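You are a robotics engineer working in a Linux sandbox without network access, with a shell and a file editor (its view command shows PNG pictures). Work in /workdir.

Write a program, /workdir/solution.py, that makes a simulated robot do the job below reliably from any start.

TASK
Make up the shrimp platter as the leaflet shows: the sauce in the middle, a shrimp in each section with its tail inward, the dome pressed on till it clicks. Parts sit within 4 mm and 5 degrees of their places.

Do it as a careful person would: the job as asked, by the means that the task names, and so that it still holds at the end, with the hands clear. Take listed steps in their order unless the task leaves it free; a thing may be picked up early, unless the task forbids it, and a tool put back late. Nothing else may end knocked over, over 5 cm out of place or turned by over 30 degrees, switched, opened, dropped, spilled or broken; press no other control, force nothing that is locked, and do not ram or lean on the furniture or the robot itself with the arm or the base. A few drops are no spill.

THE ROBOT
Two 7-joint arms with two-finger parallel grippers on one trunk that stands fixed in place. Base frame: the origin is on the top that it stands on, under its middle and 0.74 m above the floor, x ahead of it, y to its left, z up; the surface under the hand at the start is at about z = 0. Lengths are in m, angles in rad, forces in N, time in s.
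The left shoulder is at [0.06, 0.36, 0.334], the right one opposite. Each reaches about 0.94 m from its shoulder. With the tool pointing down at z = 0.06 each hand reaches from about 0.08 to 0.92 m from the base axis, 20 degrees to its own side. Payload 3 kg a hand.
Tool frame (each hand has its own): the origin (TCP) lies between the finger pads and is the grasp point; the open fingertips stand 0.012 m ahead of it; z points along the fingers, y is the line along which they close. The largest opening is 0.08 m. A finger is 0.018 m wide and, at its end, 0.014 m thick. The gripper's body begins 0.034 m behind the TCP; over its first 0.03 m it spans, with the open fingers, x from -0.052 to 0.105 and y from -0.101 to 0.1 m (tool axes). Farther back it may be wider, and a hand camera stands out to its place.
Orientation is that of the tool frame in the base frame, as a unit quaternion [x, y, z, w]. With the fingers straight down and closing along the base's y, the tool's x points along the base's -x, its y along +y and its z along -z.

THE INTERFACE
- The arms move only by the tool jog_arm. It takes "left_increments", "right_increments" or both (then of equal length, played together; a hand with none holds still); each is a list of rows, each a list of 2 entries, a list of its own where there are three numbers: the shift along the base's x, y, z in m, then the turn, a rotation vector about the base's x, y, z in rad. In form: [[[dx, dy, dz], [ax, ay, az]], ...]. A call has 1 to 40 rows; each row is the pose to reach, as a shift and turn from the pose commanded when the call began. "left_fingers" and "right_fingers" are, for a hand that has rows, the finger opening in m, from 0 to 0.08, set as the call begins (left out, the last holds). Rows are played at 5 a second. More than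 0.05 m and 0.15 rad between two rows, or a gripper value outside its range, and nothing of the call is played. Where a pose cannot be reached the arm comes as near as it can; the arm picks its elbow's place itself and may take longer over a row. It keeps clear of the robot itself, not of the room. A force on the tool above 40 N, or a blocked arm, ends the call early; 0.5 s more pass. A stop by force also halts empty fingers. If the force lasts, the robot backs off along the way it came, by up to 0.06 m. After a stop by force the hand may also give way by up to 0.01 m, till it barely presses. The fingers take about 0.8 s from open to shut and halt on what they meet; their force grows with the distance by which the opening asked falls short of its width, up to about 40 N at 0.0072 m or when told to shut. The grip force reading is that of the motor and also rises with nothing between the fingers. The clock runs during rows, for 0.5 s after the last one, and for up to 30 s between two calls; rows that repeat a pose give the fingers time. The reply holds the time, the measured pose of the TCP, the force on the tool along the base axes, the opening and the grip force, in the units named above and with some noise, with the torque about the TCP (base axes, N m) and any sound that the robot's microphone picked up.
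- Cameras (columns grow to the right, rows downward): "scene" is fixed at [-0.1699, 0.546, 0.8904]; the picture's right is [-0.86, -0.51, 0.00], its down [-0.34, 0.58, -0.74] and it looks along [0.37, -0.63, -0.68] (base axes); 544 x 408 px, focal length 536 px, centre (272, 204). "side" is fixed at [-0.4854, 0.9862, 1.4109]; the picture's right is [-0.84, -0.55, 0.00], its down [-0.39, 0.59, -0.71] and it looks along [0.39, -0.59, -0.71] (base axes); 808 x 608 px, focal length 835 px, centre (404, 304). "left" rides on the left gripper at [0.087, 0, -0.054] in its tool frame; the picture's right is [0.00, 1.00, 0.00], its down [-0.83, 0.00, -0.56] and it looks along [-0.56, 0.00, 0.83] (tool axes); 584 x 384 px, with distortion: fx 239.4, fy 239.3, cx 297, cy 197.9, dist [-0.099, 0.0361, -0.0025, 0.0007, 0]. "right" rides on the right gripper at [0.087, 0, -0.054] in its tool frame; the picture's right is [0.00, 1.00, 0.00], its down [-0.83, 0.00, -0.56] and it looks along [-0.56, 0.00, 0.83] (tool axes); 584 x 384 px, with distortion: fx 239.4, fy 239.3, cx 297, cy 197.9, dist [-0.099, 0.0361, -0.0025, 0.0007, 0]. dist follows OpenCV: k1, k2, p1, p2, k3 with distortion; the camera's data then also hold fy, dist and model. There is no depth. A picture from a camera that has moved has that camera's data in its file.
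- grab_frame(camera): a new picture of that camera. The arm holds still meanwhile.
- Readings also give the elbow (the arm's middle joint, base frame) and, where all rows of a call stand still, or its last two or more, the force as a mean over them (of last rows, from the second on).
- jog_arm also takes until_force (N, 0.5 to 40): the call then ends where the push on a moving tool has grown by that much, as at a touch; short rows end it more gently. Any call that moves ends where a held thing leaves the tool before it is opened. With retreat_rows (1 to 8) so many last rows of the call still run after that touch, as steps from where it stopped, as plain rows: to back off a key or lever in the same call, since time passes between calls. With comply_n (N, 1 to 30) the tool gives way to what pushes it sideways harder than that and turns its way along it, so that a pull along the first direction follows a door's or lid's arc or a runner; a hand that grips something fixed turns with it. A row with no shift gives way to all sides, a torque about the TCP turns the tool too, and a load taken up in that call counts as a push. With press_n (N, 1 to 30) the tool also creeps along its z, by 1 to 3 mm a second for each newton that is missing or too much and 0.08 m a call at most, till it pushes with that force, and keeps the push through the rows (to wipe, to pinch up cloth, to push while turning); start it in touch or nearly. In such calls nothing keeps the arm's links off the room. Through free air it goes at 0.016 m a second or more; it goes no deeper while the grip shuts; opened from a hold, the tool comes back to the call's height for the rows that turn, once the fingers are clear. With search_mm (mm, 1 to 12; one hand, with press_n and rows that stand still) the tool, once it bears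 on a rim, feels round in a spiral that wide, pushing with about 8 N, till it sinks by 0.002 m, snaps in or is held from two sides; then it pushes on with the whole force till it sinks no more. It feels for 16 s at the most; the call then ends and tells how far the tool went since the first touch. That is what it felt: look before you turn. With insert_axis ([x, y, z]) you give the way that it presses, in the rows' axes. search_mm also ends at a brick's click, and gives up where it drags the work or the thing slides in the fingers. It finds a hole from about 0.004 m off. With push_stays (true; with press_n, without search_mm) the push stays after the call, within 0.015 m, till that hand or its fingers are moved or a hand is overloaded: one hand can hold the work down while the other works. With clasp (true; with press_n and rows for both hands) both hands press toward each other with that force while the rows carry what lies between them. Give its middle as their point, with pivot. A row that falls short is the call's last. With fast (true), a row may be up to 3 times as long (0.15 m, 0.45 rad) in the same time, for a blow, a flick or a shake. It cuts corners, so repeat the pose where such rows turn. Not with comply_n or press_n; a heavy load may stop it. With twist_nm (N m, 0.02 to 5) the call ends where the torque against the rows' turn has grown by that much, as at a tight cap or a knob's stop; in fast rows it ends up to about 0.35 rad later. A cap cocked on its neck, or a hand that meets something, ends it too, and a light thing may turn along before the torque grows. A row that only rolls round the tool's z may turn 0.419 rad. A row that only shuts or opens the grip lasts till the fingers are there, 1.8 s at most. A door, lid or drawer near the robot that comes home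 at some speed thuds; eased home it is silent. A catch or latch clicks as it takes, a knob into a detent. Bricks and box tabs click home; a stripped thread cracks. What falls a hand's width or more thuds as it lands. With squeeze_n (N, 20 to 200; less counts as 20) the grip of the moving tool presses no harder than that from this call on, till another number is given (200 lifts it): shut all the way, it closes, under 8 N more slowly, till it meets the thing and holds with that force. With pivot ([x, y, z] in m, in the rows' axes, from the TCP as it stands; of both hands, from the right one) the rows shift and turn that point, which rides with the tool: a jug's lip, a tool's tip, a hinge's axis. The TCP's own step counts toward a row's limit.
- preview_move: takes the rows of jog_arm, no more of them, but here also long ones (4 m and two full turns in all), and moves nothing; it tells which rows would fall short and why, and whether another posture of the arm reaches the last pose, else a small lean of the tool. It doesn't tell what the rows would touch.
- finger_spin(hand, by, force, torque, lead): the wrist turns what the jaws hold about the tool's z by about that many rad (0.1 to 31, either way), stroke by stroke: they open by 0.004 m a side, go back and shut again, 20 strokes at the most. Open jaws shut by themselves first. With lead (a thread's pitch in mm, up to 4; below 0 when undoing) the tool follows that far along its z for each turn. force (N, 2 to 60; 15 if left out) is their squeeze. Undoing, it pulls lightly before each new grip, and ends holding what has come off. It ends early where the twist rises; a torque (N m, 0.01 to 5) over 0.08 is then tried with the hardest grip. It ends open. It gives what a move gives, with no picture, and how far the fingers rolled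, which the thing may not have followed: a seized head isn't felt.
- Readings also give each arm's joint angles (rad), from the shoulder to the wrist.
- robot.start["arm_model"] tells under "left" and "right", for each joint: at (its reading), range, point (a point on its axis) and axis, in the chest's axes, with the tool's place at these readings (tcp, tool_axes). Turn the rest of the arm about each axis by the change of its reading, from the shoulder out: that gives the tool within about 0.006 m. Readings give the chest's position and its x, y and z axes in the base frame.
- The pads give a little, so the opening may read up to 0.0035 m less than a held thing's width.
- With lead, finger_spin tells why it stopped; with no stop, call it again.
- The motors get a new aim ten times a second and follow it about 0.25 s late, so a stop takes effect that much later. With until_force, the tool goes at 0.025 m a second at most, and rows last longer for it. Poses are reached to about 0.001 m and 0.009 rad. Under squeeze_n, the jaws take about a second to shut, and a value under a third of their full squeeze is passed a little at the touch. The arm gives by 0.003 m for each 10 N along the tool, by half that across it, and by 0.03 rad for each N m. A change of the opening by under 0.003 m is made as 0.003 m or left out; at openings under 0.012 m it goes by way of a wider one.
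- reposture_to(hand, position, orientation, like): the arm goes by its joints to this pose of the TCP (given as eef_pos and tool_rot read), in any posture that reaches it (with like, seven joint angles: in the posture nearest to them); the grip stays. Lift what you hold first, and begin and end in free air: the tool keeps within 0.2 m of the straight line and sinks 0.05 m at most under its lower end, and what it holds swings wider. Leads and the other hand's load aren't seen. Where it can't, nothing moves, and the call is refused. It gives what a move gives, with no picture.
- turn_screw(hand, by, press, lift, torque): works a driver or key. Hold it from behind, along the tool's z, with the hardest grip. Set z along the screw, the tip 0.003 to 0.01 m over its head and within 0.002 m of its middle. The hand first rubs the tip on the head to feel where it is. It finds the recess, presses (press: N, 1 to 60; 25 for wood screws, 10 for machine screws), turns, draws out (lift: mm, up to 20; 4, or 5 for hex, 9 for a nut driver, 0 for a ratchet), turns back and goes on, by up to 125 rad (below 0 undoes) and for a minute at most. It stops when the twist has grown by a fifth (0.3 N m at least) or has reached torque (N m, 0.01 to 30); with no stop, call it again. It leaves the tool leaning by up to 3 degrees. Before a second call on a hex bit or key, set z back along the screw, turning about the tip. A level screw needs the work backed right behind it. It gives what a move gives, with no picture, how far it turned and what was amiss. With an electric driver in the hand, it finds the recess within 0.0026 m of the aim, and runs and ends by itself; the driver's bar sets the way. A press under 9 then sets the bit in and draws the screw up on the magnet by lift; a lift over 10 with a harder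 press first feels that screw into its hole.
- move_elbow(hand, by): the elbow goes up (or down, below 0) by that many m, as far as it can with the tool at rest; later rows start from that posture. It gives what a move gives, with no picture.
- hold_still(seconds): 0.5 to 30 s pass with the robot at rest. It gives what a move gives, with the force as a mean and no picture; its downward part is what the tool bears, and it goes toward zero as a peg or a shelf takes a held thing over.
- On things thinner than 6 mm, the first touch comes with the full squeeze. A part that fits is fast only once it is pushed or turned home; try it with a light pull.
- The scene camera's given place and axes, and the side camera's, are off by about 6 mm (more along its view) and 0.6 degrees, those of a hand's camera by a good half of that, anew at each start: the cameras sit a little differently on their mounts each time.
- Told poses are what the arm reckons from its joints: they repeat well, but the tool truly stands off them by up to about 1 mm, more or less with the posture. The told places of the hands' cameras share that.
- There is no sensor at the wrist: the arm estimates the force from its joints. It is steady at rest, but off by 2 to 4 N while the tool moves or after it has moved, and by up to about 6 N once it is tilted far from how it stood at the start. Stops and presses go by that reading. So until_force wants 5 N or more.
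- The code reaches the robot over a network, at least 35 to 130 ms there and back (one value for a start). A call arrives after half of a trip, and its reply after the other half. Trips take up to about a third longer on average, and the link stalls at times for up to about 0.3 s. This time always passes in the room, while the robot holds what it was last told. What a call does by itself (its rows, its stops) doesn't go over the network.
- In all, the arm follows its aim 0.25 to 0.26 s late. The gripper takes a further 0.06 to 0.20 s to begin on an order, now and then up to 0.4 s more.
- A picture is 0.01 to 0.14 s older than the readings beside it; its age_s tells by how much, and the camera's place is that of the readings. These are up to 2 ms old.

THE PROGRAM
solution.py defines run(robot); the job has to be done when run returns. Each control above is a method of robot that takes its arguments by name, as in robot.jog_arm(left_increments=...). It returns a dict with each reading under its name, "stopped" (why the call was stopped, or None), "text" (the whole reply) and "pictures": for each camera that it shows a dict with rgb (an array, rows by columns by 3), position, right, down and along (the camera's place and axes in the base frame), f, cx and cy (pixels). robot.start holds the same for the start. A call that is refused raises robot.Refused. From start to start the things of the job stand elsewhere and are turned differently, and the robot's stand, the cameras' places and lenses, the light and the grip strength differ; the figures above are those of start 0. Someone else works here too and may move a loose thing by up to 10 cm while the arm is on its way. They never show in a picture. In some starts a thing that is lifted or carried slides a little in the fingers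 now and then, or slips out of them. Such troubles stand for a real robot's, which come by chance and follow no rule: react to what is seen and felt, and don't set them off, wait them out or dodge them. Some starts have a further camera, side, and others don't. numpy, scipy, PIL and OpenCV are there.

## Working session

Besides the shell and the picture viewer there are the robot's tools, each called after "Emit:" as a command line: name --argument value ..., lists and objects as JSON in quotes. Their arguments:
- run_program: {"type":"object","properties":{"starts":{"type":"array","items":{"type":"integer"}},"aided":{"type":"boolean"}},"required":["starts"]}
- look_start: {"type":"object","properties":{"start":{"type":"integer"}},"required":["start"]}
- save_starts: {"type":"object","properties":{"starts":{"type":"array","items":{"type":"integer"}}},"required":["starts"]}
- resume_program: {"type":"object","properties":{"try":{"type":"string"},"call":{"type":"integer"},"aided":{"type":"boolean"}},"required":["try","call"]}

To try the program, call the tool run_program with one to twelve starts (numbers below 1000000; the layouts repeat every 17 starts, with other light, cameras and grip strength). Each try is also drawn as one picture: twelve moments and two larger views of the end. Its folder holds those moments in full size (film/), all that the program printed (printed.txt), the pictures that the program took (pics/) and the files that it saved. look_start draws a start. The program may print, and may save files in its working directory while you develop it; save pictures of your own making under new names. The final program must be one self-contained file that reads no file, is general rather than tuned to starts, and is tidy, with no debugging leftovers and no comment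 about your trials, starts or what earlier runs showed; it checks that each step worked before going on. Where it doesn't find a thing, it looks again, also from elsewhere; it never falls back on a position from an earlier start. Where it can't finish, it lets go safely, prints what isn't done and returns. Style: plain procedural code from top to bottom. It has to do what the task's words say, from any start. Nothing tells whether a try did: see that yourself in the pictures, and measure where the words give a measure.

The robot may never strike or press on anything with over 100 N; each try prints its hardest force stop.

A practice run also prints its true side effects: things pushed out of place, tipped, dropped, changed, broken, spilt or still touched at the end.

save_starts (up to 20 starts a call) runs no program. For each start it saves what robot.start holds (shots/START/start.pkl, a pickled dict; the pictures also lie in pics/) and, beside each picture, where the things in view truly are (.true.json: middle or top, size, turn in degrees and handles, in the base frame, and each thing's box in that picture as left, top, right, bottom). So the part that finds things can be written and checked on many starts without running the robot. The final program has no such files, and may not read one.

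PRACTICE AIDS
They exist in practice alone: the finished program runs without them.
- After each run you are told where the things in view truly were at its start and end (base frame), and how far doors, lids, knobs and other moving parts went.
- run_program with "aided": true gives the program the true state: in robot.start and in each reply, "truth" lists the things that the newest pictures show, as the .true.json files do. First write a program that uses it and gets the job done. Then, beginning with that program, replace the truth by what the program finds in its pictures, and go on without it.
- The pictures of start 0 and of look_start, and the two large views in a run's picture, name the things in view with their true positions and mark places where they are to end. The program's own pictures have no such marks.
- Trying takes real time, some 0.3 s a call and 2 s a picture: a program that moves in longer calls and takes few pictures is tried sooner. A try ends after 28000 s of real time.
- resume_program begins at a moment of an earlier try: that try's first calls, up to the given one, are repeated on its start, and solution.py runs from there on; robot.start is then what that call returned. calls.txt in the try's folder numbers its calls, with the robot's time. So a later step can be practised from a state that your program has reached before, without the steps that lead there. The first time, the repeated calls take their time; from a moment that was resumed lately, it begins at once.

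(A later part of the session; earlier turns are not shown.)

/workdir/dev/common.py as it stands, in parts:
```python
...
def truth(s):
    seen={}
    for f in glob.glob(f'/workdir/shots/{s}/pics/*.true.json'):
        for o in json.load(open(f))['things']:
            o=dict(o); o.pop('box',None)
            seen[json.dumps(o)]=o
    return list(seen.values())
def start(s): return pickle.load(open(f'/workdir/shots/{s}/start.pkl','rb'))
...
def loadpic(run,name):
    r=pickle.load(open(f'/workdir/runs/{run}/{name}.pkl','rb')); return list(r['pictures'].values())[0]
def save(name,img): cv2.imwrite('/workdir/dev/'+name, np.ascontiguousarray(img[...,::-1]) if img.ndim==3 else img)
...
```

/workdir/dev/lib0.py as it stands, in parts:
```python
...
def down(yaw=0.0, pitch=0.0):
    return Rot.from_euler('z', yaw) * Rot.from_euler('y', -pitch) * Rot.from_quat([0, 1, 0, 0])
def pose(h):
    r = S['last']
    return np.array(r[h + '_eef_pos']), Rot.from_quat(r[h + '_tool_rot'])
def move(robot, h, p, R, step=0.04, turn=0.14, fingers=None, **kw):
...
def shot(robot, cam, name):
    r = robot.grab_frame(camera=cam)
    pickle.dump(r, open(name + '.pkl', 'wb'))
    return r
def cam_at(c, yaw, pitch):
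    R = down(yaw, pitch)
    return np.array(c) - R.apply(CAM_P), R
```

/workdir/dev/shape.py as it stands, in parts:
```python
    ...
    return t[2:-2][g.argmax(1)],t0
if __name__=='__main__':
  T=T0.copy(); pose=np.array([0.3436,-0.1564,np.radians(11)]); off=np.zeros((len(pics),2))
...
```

```bash
cd /workdir; python -c "
from dev.common import *
for o in truth(5): print(o)
s=start(5); print([k for k in s]); print(s['arm_model']['right']); print({k:(v['rgb'].shape,[a for a in v]) for k,v in s['pictures'].items()})
"; ls runs/006_start13 runs/006_start13/pics; cat runs/006_start13/printed.txt | cut -c1-300
```

```text
{'name': 'blue shrimp platter', 'centre': [0.365, 0.148, 0.012], 'size': [0.268, 0.268, 0.024], 'yaw': -93.0, 'tilt': 0, 'foot_top_z': [0.0, 0.024]}
{'name': 'cocktail sauce cup', 'centre': [0.44, -0.102, 0.026], 'size': [0.056, 0.056, 0.036], 'yaw': 82.0, 'tilt': 0, 'foot_top_z': [0.008, 0.044]}
{'name': 'cooked shrimp', 'centre': [0.449, -0.325, 0.008], 'size': [0.056, 0.036, 0.016], 'yaw': 2.0, 'tilt': 0, 'foot_top_z': [0.0, 0.016]}
{'name': 'cooked shrimp', 'centre': [0.258, -0.175, 0.016], 'size': [0.056, 0.036, 0.016], 'yaw': -113.0, 'tilt': 0, 'foot_top_z': [0.008, 0.024]}
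{'name': 'cooked shrimp', 'centre': [0.238, -0.262, 0.016], 'size': [0.056, 0.036, 0.016], 'yaw': -65.0, 'tilt': 0, 'foot_top_z': [0.008, 0.024]}
{'name': 'cooked shrimp', 'centre': [0.302, -0.052, 0.016], 'size': [0.056, 0.036, 0.016], 'yaw': -96.0, 'tilt': 0, 'foot_top_z': [0.008, 0.024]}
{'name': 'cooked shrimp', 'centre': [0.344, -0.156, 0.016], 'size': [0.056, 0.036, 0.016], 'yaw': 11.0, 'tilt': 0, 'foot_top_z': [0.008, 0.024]}
{'name': 'cooked shrimp', 'centre': [0.338, -0.273, 0.016], 'size': [0.056, 0.036, 0.016], 'yaw': 83.0, 'tilt': 0, 'foot_top_z': [0.008, 0.024]}
{'name': 'cooked shrimp', 'centre': [0.194, -0.069, 0.014], 'size': [0.056, 0.036, 0.016], 'yaw': -31.0, 'tilt': 15, 'foot_top_z': [-0.002, 0.031]}
{'name': 'cooked shrimp', 'centre': [0.451, -0.207, 0.016], 'size': [0.056, 0.036, 0.016], 'yaw': -18.0, 'tilt': 0, 'foot_top_z': [0.008, 0.024]}
{'name': 'clear platter dome', 'centre': [0.327, 0.444, 0.042], 'size': [0.26, 0.26, 0.084], 'yaw': -85.0, 'tilt': 0, 'foot_top_z': [0.0, 0.084]}
{'name': 'shrimp platter leaflet', 'centre': [0.643, -0.197, 0.133], 'size': [0.42, 0.193, 0.265], 'yaw': -88.0, 'tilt': 0, 'foot_top_z': [0.0, 0.265]}
{'name': 'chicken piece', 'centre': [0.367, -0.36, 0.02], 'size': [0.034, 0.029, 0.024], 'yaw': -97.0, 'tilt': 0, 'foot_top_z': [0.008, 0.033]}
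{'name': 'chicken piece', 'centre': [0.367, -0.421, 0.02], 'size': [0.034, 0.029, 0.024], 'yaw': -70.0, 'tilt': 0, 'foot_top_z': [0.008, 0.033]}
{'name': 'celery piece', 'centre': [0.306, -0.36, 0.017], 'size': [0.032, 0.03, 0.018], 'yaw': -75.0, 'tilt': 0, 'foot_top_z': [0.008, 0.026]}
{'name': 'blue cutting board', 'centre': [0.344, -0.159, 0.004], 'size': [0.255, 0.28, 0.008], 'yaw': -89.0, 'tilt': 0, 'foot_top_z': [0.0, 0.008]}
['stopped', 'text', 'time', 'left_eef_pos', 'left_tool_rot', 'left_force', 'left_torque', 'left_finger_gap', 'left_gripper_force', 'left_joint angles', 'left_elbow', 'right_eef_pos', 'right_tool_rot', 'right_force', 'right_torque', 'right_finger_gap', 'right_gripper_force', 'right_joint angles', 'right_elbow', 'chest position', 'chest axes', 'pictures', 'arm_model']
{'at': [0.11711, -0.2981, 0.08011, 2.47034, 0.0288, 0.96918, 0.17733], 'range': [[-2.86234, 2.86234], [-1.72788, 1.72788], [-2.86234, 2.86234], [0.10472, 3.03687], [-2.86234, 2.86234], [-0.57596, 3.12414], [-3.64774, 2.07694]], 'point': [[0.06, -0.36, 0.0], [0.06, -0.36, 0.0], [-0.0322, -0.3708, 0.3021], [0.0451, -0.3551, 0.3263], [0.4022, -0.2887, 0.1767], [0.4022, -0.2887, 0.1767], [0.4887, -0.2731, 0.0696]], 'axis': [[0.0, 0.0, 1.0], [-0.1168, 0.9932, 0.0], [-0.2916, -0.0343, 0.9559], [-0.1924, 0.981, -0.0235], [0.8111, 0.1455, -0.5665], [-0.1764, 0.9843, 0.0003], [-0.0007, 0.0001, -1.0]], 'slides': [False, False, False, False, False, False, False], 'tcp': [0.4887, -0.2731, -0.0304], 'tool_axes': [[-1.0, 0.0, 0.0007], [0.0, 1.0, 0.0001], [-0.0007, 0.0001, -1.0]]}
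{'scene': ((408, 544, 3), ['position', 'right', 'down', 'along', 'f', 'cx', 'cy', 'age_s', 'rgb']), 'right': ((384, 584, 3), ['position', 'right', 'down', 'along', 'f', 'cx', 'cy', 'fy', 'dist', 'model', 'age_s', 'rgb']), 'left': ((384, 584, 3), ['position', 'right', 'down', 'along', 'f', 'cx', 'cy', 'fy', 'dist', 'model', 'age_s', 'rgb']), 'side': ((608, 808, 3), ['position', 'right', 'down', 'along', 'f', 'cx', 'cy', 'age_s', 'rgb'])}
runs/006_start13:
calls.txt
film
film.png
g0.pkl
g1.pkl
g2.pkl
g3.pkl
g4.pkl
g5.pkl
pics
printed.txt
solution.py

runs/006_start13/pics:
000_left.json
000_left.png
000_right.json
000_right.png
000_scene.json
000_scene.png
000_side.json
000_side.png
005_right.json
005_right.png
008_right.json
008_right.png
013_right.json
013_right.png
016_right.json
016_right.png
019_right.json
019_right.png
023_right.json
023_right.png
move left [0.45 0.55 0.3 ] err [-0.7  0.2 -0.3] [-0.23 -0.11 -0.11] stop None t 2.5 F [1.2, 0.2, 2.8] gap 0.08 0.0 []
move right [ 0.37 -0.2   0.25] err [-0.3  0.3 -0.4] [-0.01 -0.11  0.23] stop None t 4.3 F [-0.3, 0.2, 0.2] gap 0.08 0.0 []
move right [ 0.3364 -0.2472  0.0935] err [-0.1 -0.4  0.3] [ 0.23 -0.02  0.09] stop None t 5.9 F [0.0, 0.8, 0.2] gap 0.0295 0.1 []
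move right [ 0.3364 -0.2472  0.0405] err [-0.4  0.2 -0.3] [0.   0.   0.22] stop None t 6.9 F [-0.6, -0.3, 0.1] gap 0.0295 0.0 []
move right [ 0.3364 -0.2472  0.0235] err [-0.5 -0.2  0.3] [ 0.11 -0.01  0.22] stop None t 9.9 F [-0.1, -0.5, -0.4] gap 0.0295 0.2 []
move right [ 0.3364 -0.2472  0.0235] err [-0.6 -0.2  0.3] [ 0.11 -0.01  0.22] stop None t 11.3 F [-0.2, -0.6, -0.4] gap 0.0115 0.0 []
GRIP 0.012 0.0115 0.2 [-0.1, -0.6, -0.4]
move right [ 0.3364 -0.2472  0.0735] err [-0.  -0.2 -0.5] [ 0.23 -0.02  0.22] stop None t 13.9 F [-1.3, 0.2, -0.9] gap 0.0115 0.0 []
{'name': 'cooked shrimp', 'centre': [0.34, -0.255, 0.016], 'size': [0.056, 0.036, 0.016], 'yaw': -11.0, 'tilt': 0, 'foot_top_z': [0.008, 0.024]} []
move right [0.4633 0.1497 0.076 ] err [-0.7 -0.5 -0.1] [-0.12  0.23  0.13] stop None t 18.0 F [0.0, -1.4, -0.5] gap 0.0115 0.2 []
move right [0.4633 0.1497 0.038 ] err [-0.7 -0.  -0.2] [-0.12  0.23  0.13] stop None t 19.0 F [-1.1, -0.6, -0.4] gap 0.0115 0.1 []
move right [0.4633 0.1497 0.026 ] err [ 0.1 -0.  -0.3] [-0.12  0.23  0.13] stop None t 21.4 F [-0.6, -0.4, 0.4] gap 0.0115 0.2 []
move right [0.4633 0.1497 0.026 ] err [ 0.1 -0.   0.1] [-0.01  0.23  0.13] stop None t 22.4 F [-0.4, -0.6, 1.1] gap 0.0254 0.1 []
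move right [0.4633 0.1497 0.096 ] err [-0.6 -0.5  0.2] [-0.12  0.23  0.13] stop None t 24.0 F [-0.3, 0.1, -1.1] gap 0.0254 0.1 []
RESULT 0.012 [ -39.2 -305.1    0. ] 360.0 {'name': 'cooked shrimp', 'centre': [0.451, -0.164, 0.016], 'size': [0.056, 0.036, 0.016], 'yaw': 4.0, 'tilt': 0, 'foot_top_z': [0.008, 0.024]}
```

View /workdir/start0/pics/000_side.png

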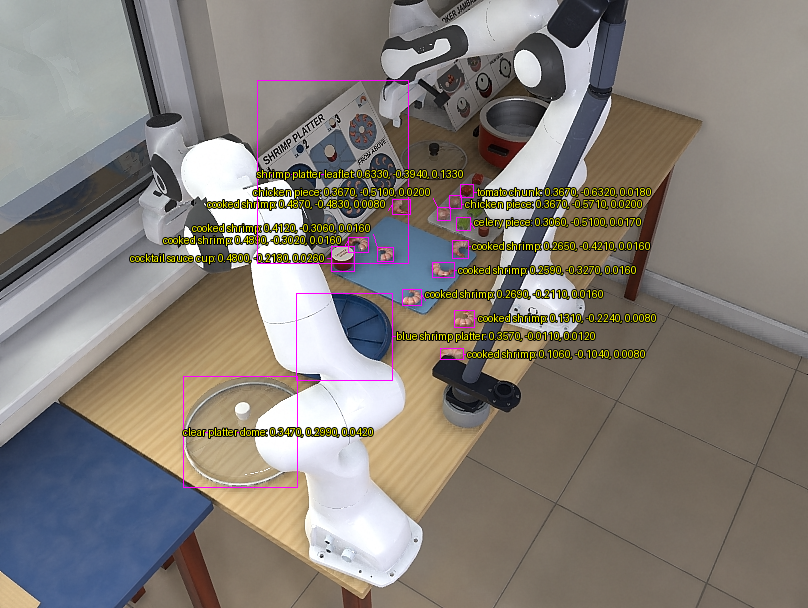

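```bash
cd /workdir; cat > dev/plan.py <<'EOF'
from common import *
def draw(s):
    S=420; im=np.full((int(0.95*S),int(1.55*S),3),255,np.uint8)
    px=lambda x,y:(int((0.8-y)*S),int((0.8-x)*S))
    for x in np.arange(0,0.8,0.1): cv2.line(im,px(x,0.8),px(x,-0.8),(230,230,230))
    for y in np.arange(-0.7,0.8,0.1): cv2.line(im,px(-0.2,y),px(0.8,y),(230,230,230))
    for y,r in((0.36,.09),(-0.36,.09)): cv2.circle(im,px(0.06,y),int(r*S),(120,120,120),2); cv2.circle(im,px(0.06,y),int(.27*S),(200,200,200),1); cv2.circle(im,px(0.06,y),int(.79*S),(200,200,200),1)
    cv2.circle(im,px(0,0),int(.05*S),(0,0,0),2)
    for o in truth(s):
        c=o['centre']; n=o['name']; a=np.radians(o['yaw']); sz=o['size']
        col={'cooked':(255,80,0),'blue sh':(0,0,200),'clear':(0,160,160),'cocktail':(150,0,0),'blue cut':(80,160,255),'leaflet':(0,0,0)}
        k=[v for q,v in col.items() if q in n]; k=k[0] if k else (0,150,0)
        if 'cooked' in n and o['tilt']>3: k=(255,0,255)
        if any(q in n for q in('blue sh','clear','cocktail')): cv2.circle(im,px(*c[:2]),int(sz[0]/2*S),k,1)
        else:
            P=[px(c[0]+u*sz[0]/2*np.cos(a)-v*sz[1]/2*np.sin(a),c[1]+u*sz[0]/2*np.sin(a)+v*sz[1]/2*np.cos(a)) for u,v in((1,1),(1,-1),(-1,-1),(-1,1))]
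            cv2.polylines(im,[np.array(P)],True,k,1)
    st=start(s)
    for h in('left','right'):
        p=st[h+'_eef_pos']; cv2.drawMarker(im,px(*p[:2]),(200,0,0),cv2.MARKER_CROSS,10); cv2.putText(im,h[0]+'%.2f'%p[2],px(p[0],p[1]-0.02),0,0.35,(200,0,0))
    cv2.putText(im,str(s),(5,25),0,0.8,(0,0,0),2)
    return im
ims=[draw(s) for s in range(17)]+[np.zeros_like(draw(0))]
save('m1.png',np.vstack([np.hstack(ims[i:i+3]) for i in range(0,9,3)]))
save('m2.png',np.vstack([np.hstack(ims[i:i+3]) for i in range(9,18,3)]))
EOF
cd dev; python plan.py
```

```text
(no output)
```

View /workdir/dev/m1.png

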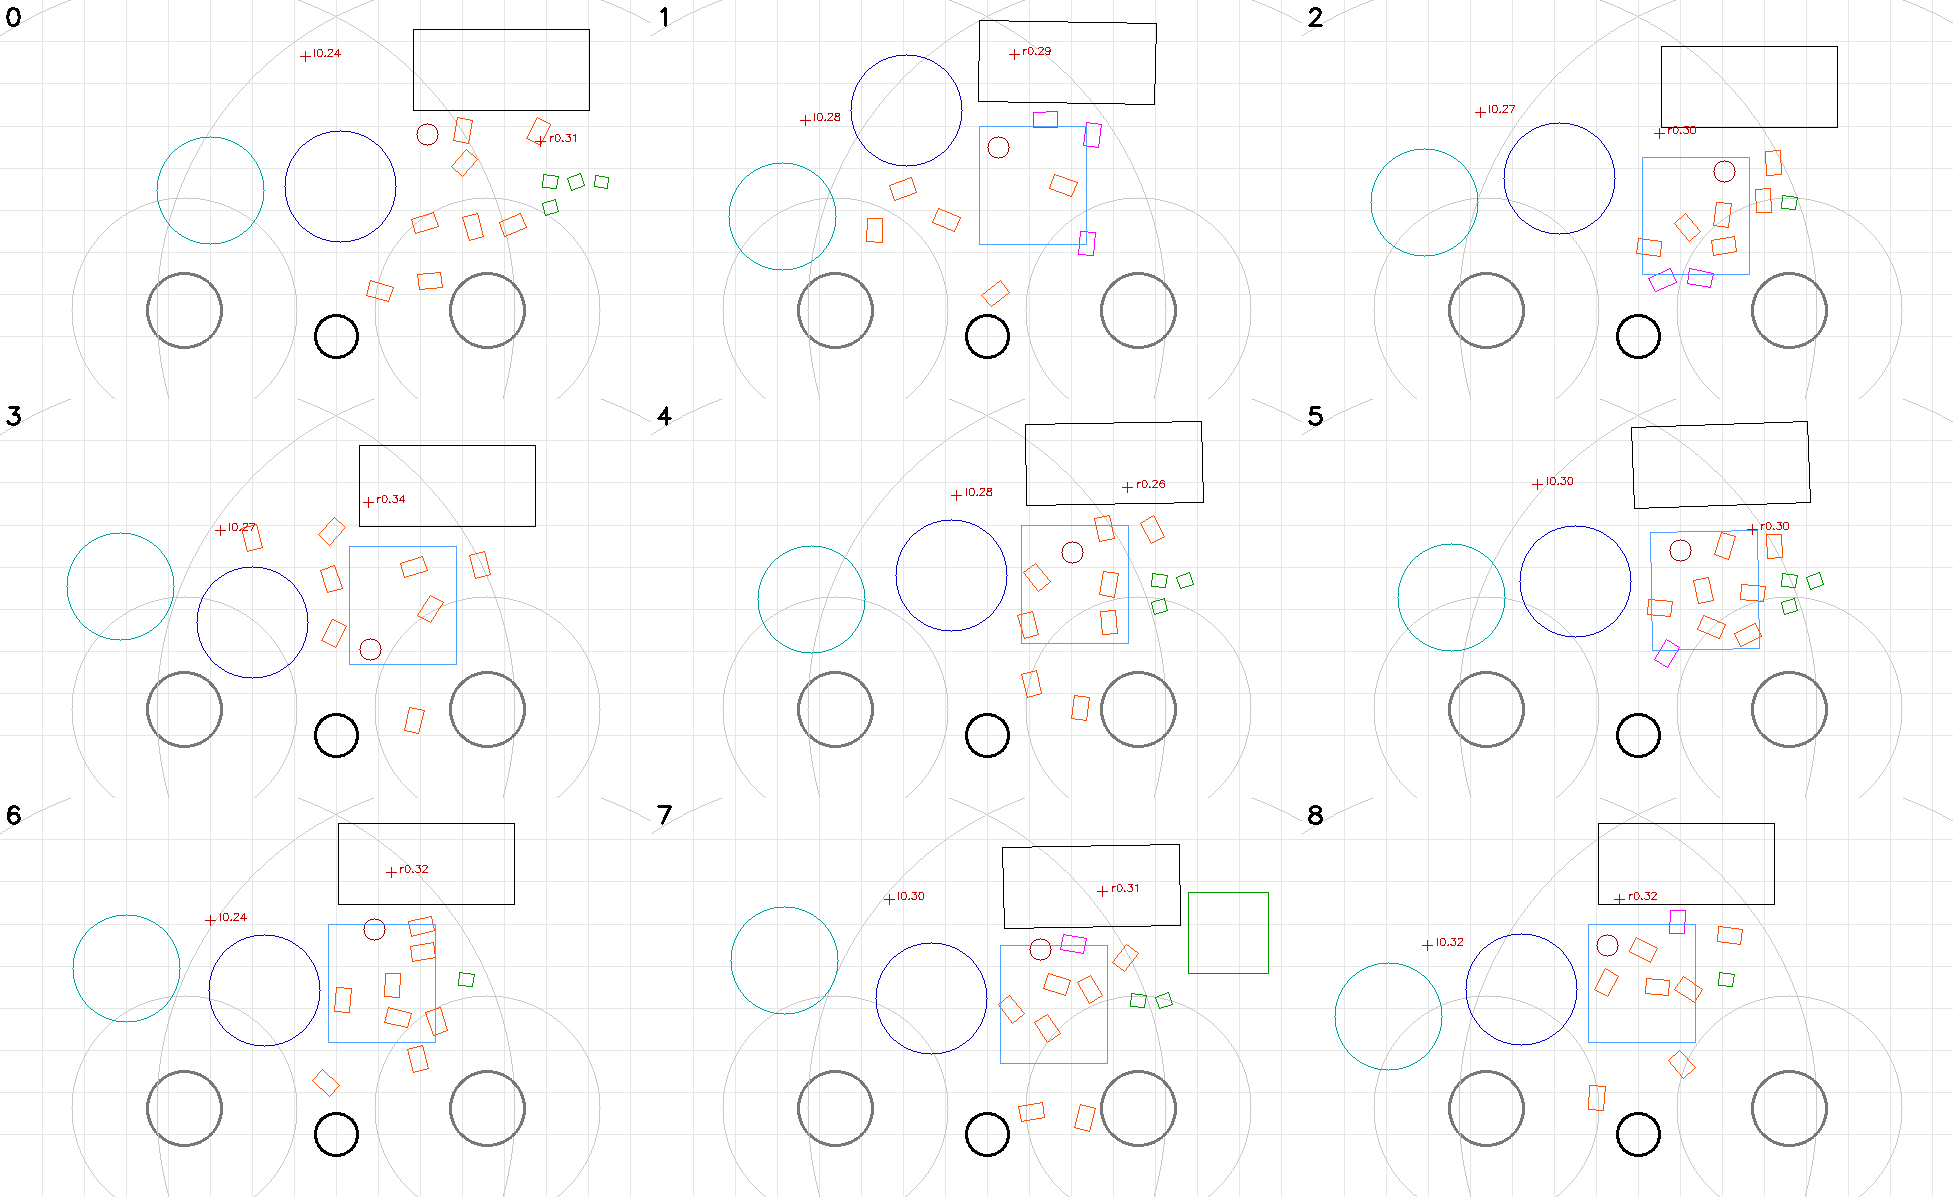

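View /workdir/dev/m2.png

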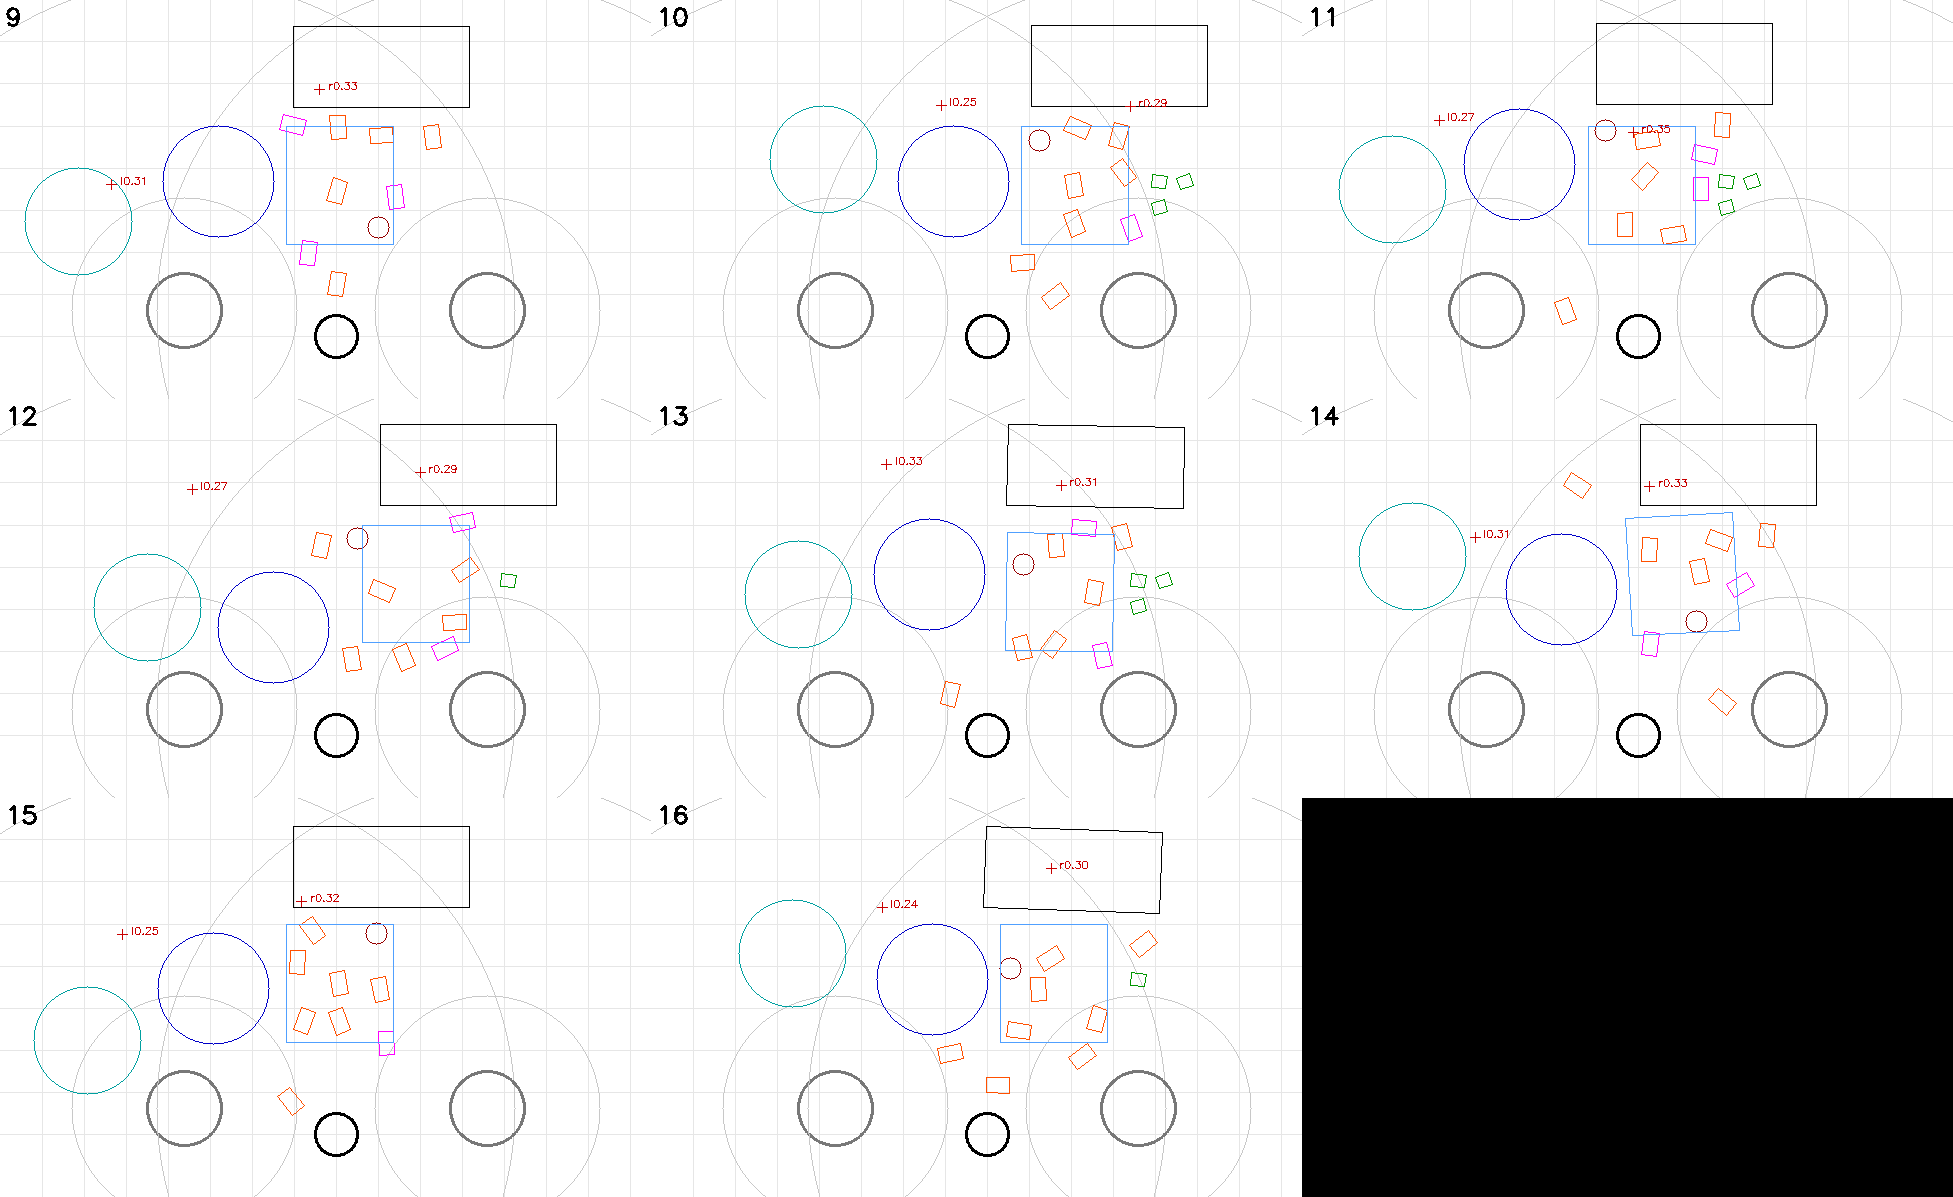

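```bash
cd /workdir; head -c 1500 runs/006_start13/calls.txt; cat runs/006_start13/pics/005_right.json; cat > dev/kin.py <<'EOF'
import numpy as np
from scipy.spatial.transform import Rotation as Rot
SIDE = {'left': 1, 'right': -1}
LIMITS = np.array([[-2.862, 2.862], [-1.728, 1.728], [-2.862, 2.862], [0.105, 3.037], [-2.862, 2.862], [-0.576, 3.124], [-3.648, 2.077]])
LINKS = np.array([[0, 0, 0], [0, 0, 0], [0.0825, 0, 0.316], [-0.0825, 0, 0.384], [0, 0, 0], [-0.088, 0, 0.107], [0, 0, 0.1]])
def shoulder(hand):
    return np.array([0.06, 0.36 * SIDE[hand], 0.334])
def about(axis, angle):
    angle = np.asarray(angle, float)
    i, j = {'x': (1, 2), 'y': (2, 0), 'z': (0, 1)}[axis]
    m = np.zeros(angle.shape + (3, 3)) + np.eye(3)
    m[..., i, i] = m[..., j, j] = np.cos(angle)
    m[..., j, i], m[..., i, j] = np.sin(angle), -np.sin(angle)
    return m
def frames(hand, q):
    p, R, out = shoulder(hand), np.eye(3), []
    for k, axis in enumerate('zyzyzyz'):
        R = R @ about(axis, q[..., k])
        p = p + R @ LINKS[k]
        out.append((p, R))
    return out
def postures(hand, p, R):
    q7 = np.tile(np.arange(*LIMITS[6], 0.02), 4)
    branch = np.repeat(np.arange(4), len(q7) // 4)
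    F = R @ about('z', -q7)
    d = p - F @ (LINKS[5] + LINKS[6]) - shoulder(hand)
    a, b = np.linalg.norm(LINKS[2:4], axis=1)
    with np.errstate(invalid='ignore', divide='ignore'):
        q4 = np.arccos(((d * d).sum(1) - a * a - b * b) / (2 * a * b)) + 0.467
        d4 = about('y', -q4) @ LINKS[2] + LINKS[3]
        d6 = np.einsum('nij,ni->nj', F, d)
        q5 = np.arcsin(-d6[:, 1] / d4[:, 0])
        q5 = np.where(branch % 2, np.sign(q5) * np.pi - q5, q5)
        q6 = (np.arctan2(d4[:, 0] * np.cos(q5), d4[:, 2]) - np.arctan2(d6[:, 0], d6[:, 2]) + 1) % (2 * np.pi) - 1
        U = F @ about('y', -q6) @ about('z', -q5) @ about('y', -q4)
        s = np.where(branch // 2, -1, 1)
        q = np.c_[np.arctan2(s * U[:, 1, 2], s * U[:, 0, 2]), s * np.arccos(U[:, 2, 2]), np.arctan2(s * U[:, 2, 1], -s * U[:, 2, 0]), q4, q5, q6, q7]
    return q[((q > LIMITS[:, 0]) & (q < LIMITS[:, 1])).all(1)]
if __name__=='__main__':
    from common import *
    import time
    for s in (0,5,7):
        st=start(s)
        for h in SIDE:
            q=np.array(st[h+'_joint angles'])*([-1,1,-1,1,-1,1,-1] if h=='left' else 1)
            p,R=frames(h,q)[-1]; print(h,np.round((p-st[h+'_eef_pos'])*1000,1),np.round((Rot.from_matrix(R)*Rot.from_quat(st[h+'_tool_rot']).inv()).as_rotvec(degrees=True),2), np.round(frames(h,q)[2][0]-st[h+'_elbow'],3), st['arm_model'][h]['range'][6], st['chest position'])
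            t=time.time(); Q=postures(h,p,R); t=time.time()-t
            print(len(Q),t,np.abs(frames(h,Q)[-1][0]-p).max(),np.abs(Q-q).max(1).min())
EOF
cd dev; python kin.py
```

```text
1 2.5 s jog_arm
2 4.3 s jog_arm
3 5.9 s jog_arm
4 5.9 s grab_frame
5 6.9 s jog_arm
6 9.9 s jog_arm
7 9.9 s grab_frame
8 11.3 s jog_arm
9 12.6 s hold_still
10 13.9 s jog_arm
11 14.0 s grab_frame
12 18.0 s jog_arm
13 18.1 s grab_frame
14 19.0 s jog_arm
15 21.4 s jog_arm
16 21.4 s grab_frame
17 22.4 s jog_arm
18 24.0 s jog_arm
19 24.0 s grab_frame
{"position": [0.2508, -0.231, 0.1471], "right": [0.1887, 0.982, 0.0018], "down": [0.8117, -0.157, 0.5626], "along": [0.5527, -0.1047, -0.8268], "f": 239.4, "cx": 297.0, "cy": 197.9, "fy": 239.3, "dist": [-0.099, 0.0361, -0.0025, 0.0007, 0], "model": "radial", "age_s": 0.097}left [ 0.1 -0.1 -0.4] [ 0.01  0.05 -0.1 ] [ 0.    -0.001  0.   ] [-3.64774, 2.07694] [-0.0001, -0.0002, 0.3342]
109 0.0012066364288330078 5.759395187432403e-07 0.025163987249041384
right [ 0.1 -0.3  0.8] [-0.12 -0.12  0.01] [-0.001  0.     0.   ] [-3.64774, 2.07694] [-0.0001, -0.0002, 0.3342]
179 0.0006947517395019531 9.42969625938872e-07 0.009436854051448507
left [ 0.3  0.3 -0.1] [-0.04 -0.03  0.14] [ 0.     0.    -0.001] [-3.64774, 2.07694] [0.0001, 0.0, 0.334]
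165 0.0006868839263916016 6.791225162505743e-07 0.030642582910321486
right [ 0.1 -0.3  0.2] [ 0.07  0.02 -0.09] [ 0. -0.  0.] [-3.64774, 2.07694] [0.0001, 0.0, 0.334]
181 0.0006480216979980469 8.924514948160933e-07 0.022083054389813922
left [-0.2 -0.1 -0.6] [0.04 0.09 0.01] [0.001 0.    0.   ] [-3.64774, 2.07694] [-0.0, 0.0002, 0.3342]
171 0.0007708072662353516 7.466442803194528e-07 0.03315329683322882
right [ 0.4 -0.8  0.2] [-0.04 -0.09 -0.04] [-0. -0. -0.] [-3.64774, 2.07694] [-0.0, 0.0002, 0.3342]
170 0.000659942626953125 6.842058934974915e-07 0.16682278765742595
```

```bash
cd /workdir; python - <<'EOF'
import re
s=open('dev/kin.py').read().split("if __name__")[0]
s=s.replace("R = R @ about(axis, q[..., k])","R = R @ about(axis, q[..., k] * (-SIDE[hand] if axis == 'z' else 1))")
s=s.replace("F = R @ about('z', -q7)","F = R @ about('z', SIDE[hand] * q7)")
s=s.replace("q4, q5, q6, q7]\n","q4, q5, q6, q7]\n    q[:, 0:5:2] *= -SIDE[hand]\n")
open('dev/kin.py','w').write(s)
lib=open('dev/lib0.py').read()
open('solution.py','w').write(lib+s+'''
import time
def short(r):
    x = [l for l in r['text'].split('\\n') if not any(k in l for k in ('eef_pos','tool_rot','_force','torque','finger_gap','joint angles','elbow','chest','time:','allow a turn','mean force'))]
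    if x: print('   ', x)
def rep(robot, h, p, R, pick=None):
    Q = postures(h, np.array(p), R.as_matrix())
    if not len(Q): print('no ik', p); return
    q0 = np.array(S['last'][h + '_joint angles'])
    margin = np.minimum(Q - LIMITS[:, 0], LIMITS[:, 1] - Q).min(1)
    cost = np.linalg.norm(Q - q0, axis=1) * 0.1 - np.minimum(margin, 0.3) * 3 - frames(h, Q)[2][0][:, 2] * 3
    if pick: cost = cost + pick(Q)
    q = Q[cost.argmin()]
    t = time.time()
    try:
        r = robot.reposture_to(hand=h, position=list(p), orientation=R.as_quat().tolist(), like=q.tolist())
    except robot.Refused as e:
        print('REFUSED', h, p, np.round(q, 2), e); return
    S['last'] = r; S['cmd' + h] = None
    a, A = pose(h)
    print('rep', h, np.round(p, 3), 'q', np.round(q, 2), 'dq', np.round(r[h + '_joint angles'] - q, 2), 'err', np.round((a - p) * 1000, 1), np.round((A * R.inv()).magnitude() * 57, 2), 't', r['time'], 'real', round(time.time() - t, 1), r['stopped'])
    short(r)
def run(robot):
    S['last'] = robot.start
    for h in SIDE:
        p, R = pose(h)
        move(robot, h, [p[0] - 0.08, p[1], 0.42], R)
    rep(robot, 'left', [0.2, 0.66, 0.42], down(1.0))
    rep(robot, 'right', *cam_at([0.38, -0.3, 0.45], 0, -0.4)); shot(robot, 'right', 'a0')
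    rep(robot, 'right', *cam_at([0.22, -0.12, 0.40], 0.6, -0.6)); shot(robot, 'right', 'a1')
    rep(robot, 'right', *cam_at([0.33, 0.0, 0.30], np.pi / 2 + 1.2, 0.1)); shot(robot, 'right', 'a2')
    rep(robot, 'right', *cam_at([0.22, 0.17, 0.25], np.pi + 0.7, 0.1)); shot(robot, 'right', 'a3')
    rep(robot, 'right', [0.25, -0.36, 0.12], down(0)); shot(robot, 'right', 'a4')
    rep(robot, 'right', [0.052, -0.15, 0.15], down(np.pi / 2)); shot(robot, 'right', 'a5')
    rep(robot, 'right', [0.35, -0.30, 0.3], down(0))
    rep(robot, 'right', [0.66, -0.30, 0.15], down(0))
    rep(robot, 'right', [0.2, -0.66, 0.42], down(-1.0))
    rep(robot, 'left', [0.3, 0.0, 0.25], down(-0.5))
    rep(robot, 'left', [0.12, -0.2, 0.2], down(-np.pi / 2)); shot(robot, 'left', 'a6')
    rep(robot, 'left', [0.05, -0.2, 0.15], down(-np.pi / 2)); shot(robot, 'left', 'a7')
'''.replace("    rep(robot, 'right', [0.66, -0.30, 0.15], down(0))\n",""))
EOF
```

```text
(no output)
```

Emit:
run_program --starts '[7]' --aided true

```text
start 7: the program ran to its end; ended at 30 s after 22 calls; force stops 0; side effects: none; picture: runs/007_start7/film.png
truly, at the start (base frame, m): blue shrimp platter middle [0.323, 0.133, 0.012], turned -91.0 degrees; cocktail sauce cup middle [0.44, -0.128, 0.026], turned 96.0 degrees; cooked shrimp middle [0.252, -0.144, 0.016], turned -146.0 degrees; cooked shrimp middle [0.052, -0.107, 0.008], turned 101.0 degrees; cooked shrimp middle [0.038, -0.233, 0.008], turned -14.0 degrees; cooked shrimp middle [0.297, -0.058, 0.016], turned -141.0 degrees; cooked shrimp middle [0.356, -0.167, 0.016], turned -108.0 degrees; cooked shrimp middle [0.345, -0.245, 0.016], turned -150.0 degrees; cooked shrimp middle [0.419, -0.329, 0.008], turned -37.0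 degrees; cooked shrimp middle [0.453, -0.206, 0.014], turned -99.0 degrees; clear platter dome middle [0.413, 0.483, 0.042], turned -135.0 degrees; shrimp platter leaflet middle [0.59, -0.249, 0.133], turned -89.0 degrees; chicken piece middle [0.317, -0.36, 0.02], turned -97.0 degrees; chicken piece middle [0.317, -0.421, 0.02], turned -71.0 degrees; blue cutting board middle [0.308, -0.16, 0.004], turned -90.0 degrees; small glass lid middle [0.478, -0.575, 0.026], turned -90.0 degrees
truly, at the end (base frame, m): blue shrimp platter middle [0.323, 0.133, 0.012], turned -91.0 degrees; cocktail sauce cup middle [0.44, -0.128, 0.026], turned 96.0 degrees; cooked shrimp middle [0.252, -0.144, 0.016], turned -146.0 degrees; cooked shrimp middle [0.052, -0.107, 0.008], turned 101.0 degrees; cooked shrimp middle [0.038, -0.233, 0.008], turned -14.0 degrees; cooked shrimp middle [0.297, -0.058, 0.016], turned -141.0 degrees; cooked shrimp middle [0.356, -0.167, 0.016], turned -108.0 degrees; cooked shrimp middle [0.345, -0.245, 0.016], turned -150.0 degrees; cooked shrimp middle [0.419, -0.329, 0.008], turned -37.0 degrees; cooked shrimp middle [0.453, -0.206, 0.014], turned -99.0 degrees; clear platter dome middle [0.413, 0.483, 0.042], turned -135.0 degrees; blue cutting board middle [0.308, -0.16, 0.004], turned -90.0 degrees; small cooker dial middle [0.177, -0.74, 0.049], turned to 0.0 degrees (shut 0.0, open 180.0); small red slow cooker middle [0.306, -0.74, 0.059], turned -90.0 degrees; shrimp platter leaflet middle [0.59, -0.249, 0.133], turned -89.0 degrees; onion wedge middle [0.256, -0.544, 0.018], turned -95.0 degrees
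truly, parts that move: small cooker dial turns from 0 (shut) to 180 (open) degrees: 0 at the start, 0 to 0 on the way, 0 at the end
move left [0.4772 0.2326 0.42  ] err [-0.3  0.1  0.7] [ 0.   -0.23  0.11] stop None t 1.4 F [0.0, 0.7, 0.0] gap 0.08 0.0 []
move right [ 0.4967 -0.2755  0.42  ] err [-0.2  0.4 -0.7] [ 0.   -0.23  0.  ] stop None t 2.8 F [0.0, 0.9, -0.7] gap 0.08 0.2 []
rep left [0.2  0.66 0.42] q [-0.9  -0.75 -0.18  2.5  -0.12  1.38 -0.01] dq [-0.01  0.    0.01  0.    0.01 -0.   -0.01] err [-0.3  0.2  0. ] 0.13 t 5.3 real 1.2 None
rep right [ 0.439 -0.3    0.366] q [ 0.09 -0.27  0.04  2.23  0.06  1.58  0.11] dq [-0. -0.  0.  0.  0. -0. -0.] err [ 0.4 -0.4  0.3] 0.36 t 6.5 real 0.8 None
rep right [ 0.254 -0.097  0.306] q [ 0.48 -0.28  0.35  2.39  0.2   1.61  0.13] dq [-0.04 -0.    0.04 -0.    0.01  0.   -0.01] err [-0.5  0.1 -0.3] 0.25 t 8.1 real 0.7 None
rep right [0.244 0.033 0.255] q [ 0.88 -0.23  0.22  2.54  0.2   0.85 -1.81] dq [-0.01 -0.    0.02  0.    0.    0.    0.  ] err [-0.4 -0.6  0.2] 0.21 t 11.6 real 2.4 None
rep right [0.15  0.111 0.205] q [ 1.03  0.02  0.34  2.39  0.07  0.81 -2.53] dq [-0.01  0.    0.01 -0.    0.    0.   -0.01] err [-0.1 -0.1 -0.5] 0.41 t 13.3 real 1.5 None
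REFUSED right [0.25, -0.36, 0.12] [ 1.27 -0.2  -1.09  2.87  2.68 -0.4  -2.53] it found no way there; nothing moved
rep right [ 0.052 -0.15   0.15 ] q [ 0.58 -0.21  0.9   2.79 -2.8  -0.51 -3.55] dq [ 0.05  0.01 -0.04  0.   -0.03  0.01  0.04] err [ 0.  -0.5 -0.1] 0.11 t 18.2 real 4.2 None
rep right [ 0.35 -0.3   0.3 ] q [ 0.13 -0.81  0.08  2.86  0.06  1.09  0.15] dq [-0. -0.  0.  0.  0. -0. -0.] err [ 0.  -0.4 -0.1] 0.25 t 24.0 real 2.8 None
rep right [ 0.2  -0.66  0.42] q [-0.94 -0.74 -0.15  2.51 -0.1   1.37 -0.03] dq [ 0.02 -0.   -0.02 -0.   -0.01  0.    0.01] err [ 0.1  0.2 -0.1] 0.35 t 26.5 real 1.5 None
rep left [0.3  0.   0.25] q [ 0.41 -0.27  0.58  2.55  0.2   0.83  0.33] dq [-0.01 -0.    0.01  0.   -0.    0.    0.01] err [-0.1 -0.4  0.2] 0.23 t 29.4 real 1.5 None
REFUSED left [0.12, -0.2, 0.2] [ 0.89  0.26  0.58  2.15 -0.2   0.78  0.03] it found no way there; nothing moved
REFUSED left [0.05, -0.2, 0.15] [ 1.15  0.33  0.43  2.18 -0.22  0.67  0.17] it found no way there; nothing moved
```

```bash
cd /workdir/dev; python -c "
from common import *
ims=[loadpic('007_start7','a%d'%k)['rgb'] for k in range(6)]
save('m1.png',np.vstack([np.hstack(ims[:3]),np.hstack(ims[3:])]))"
```

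```text
(no output)
```

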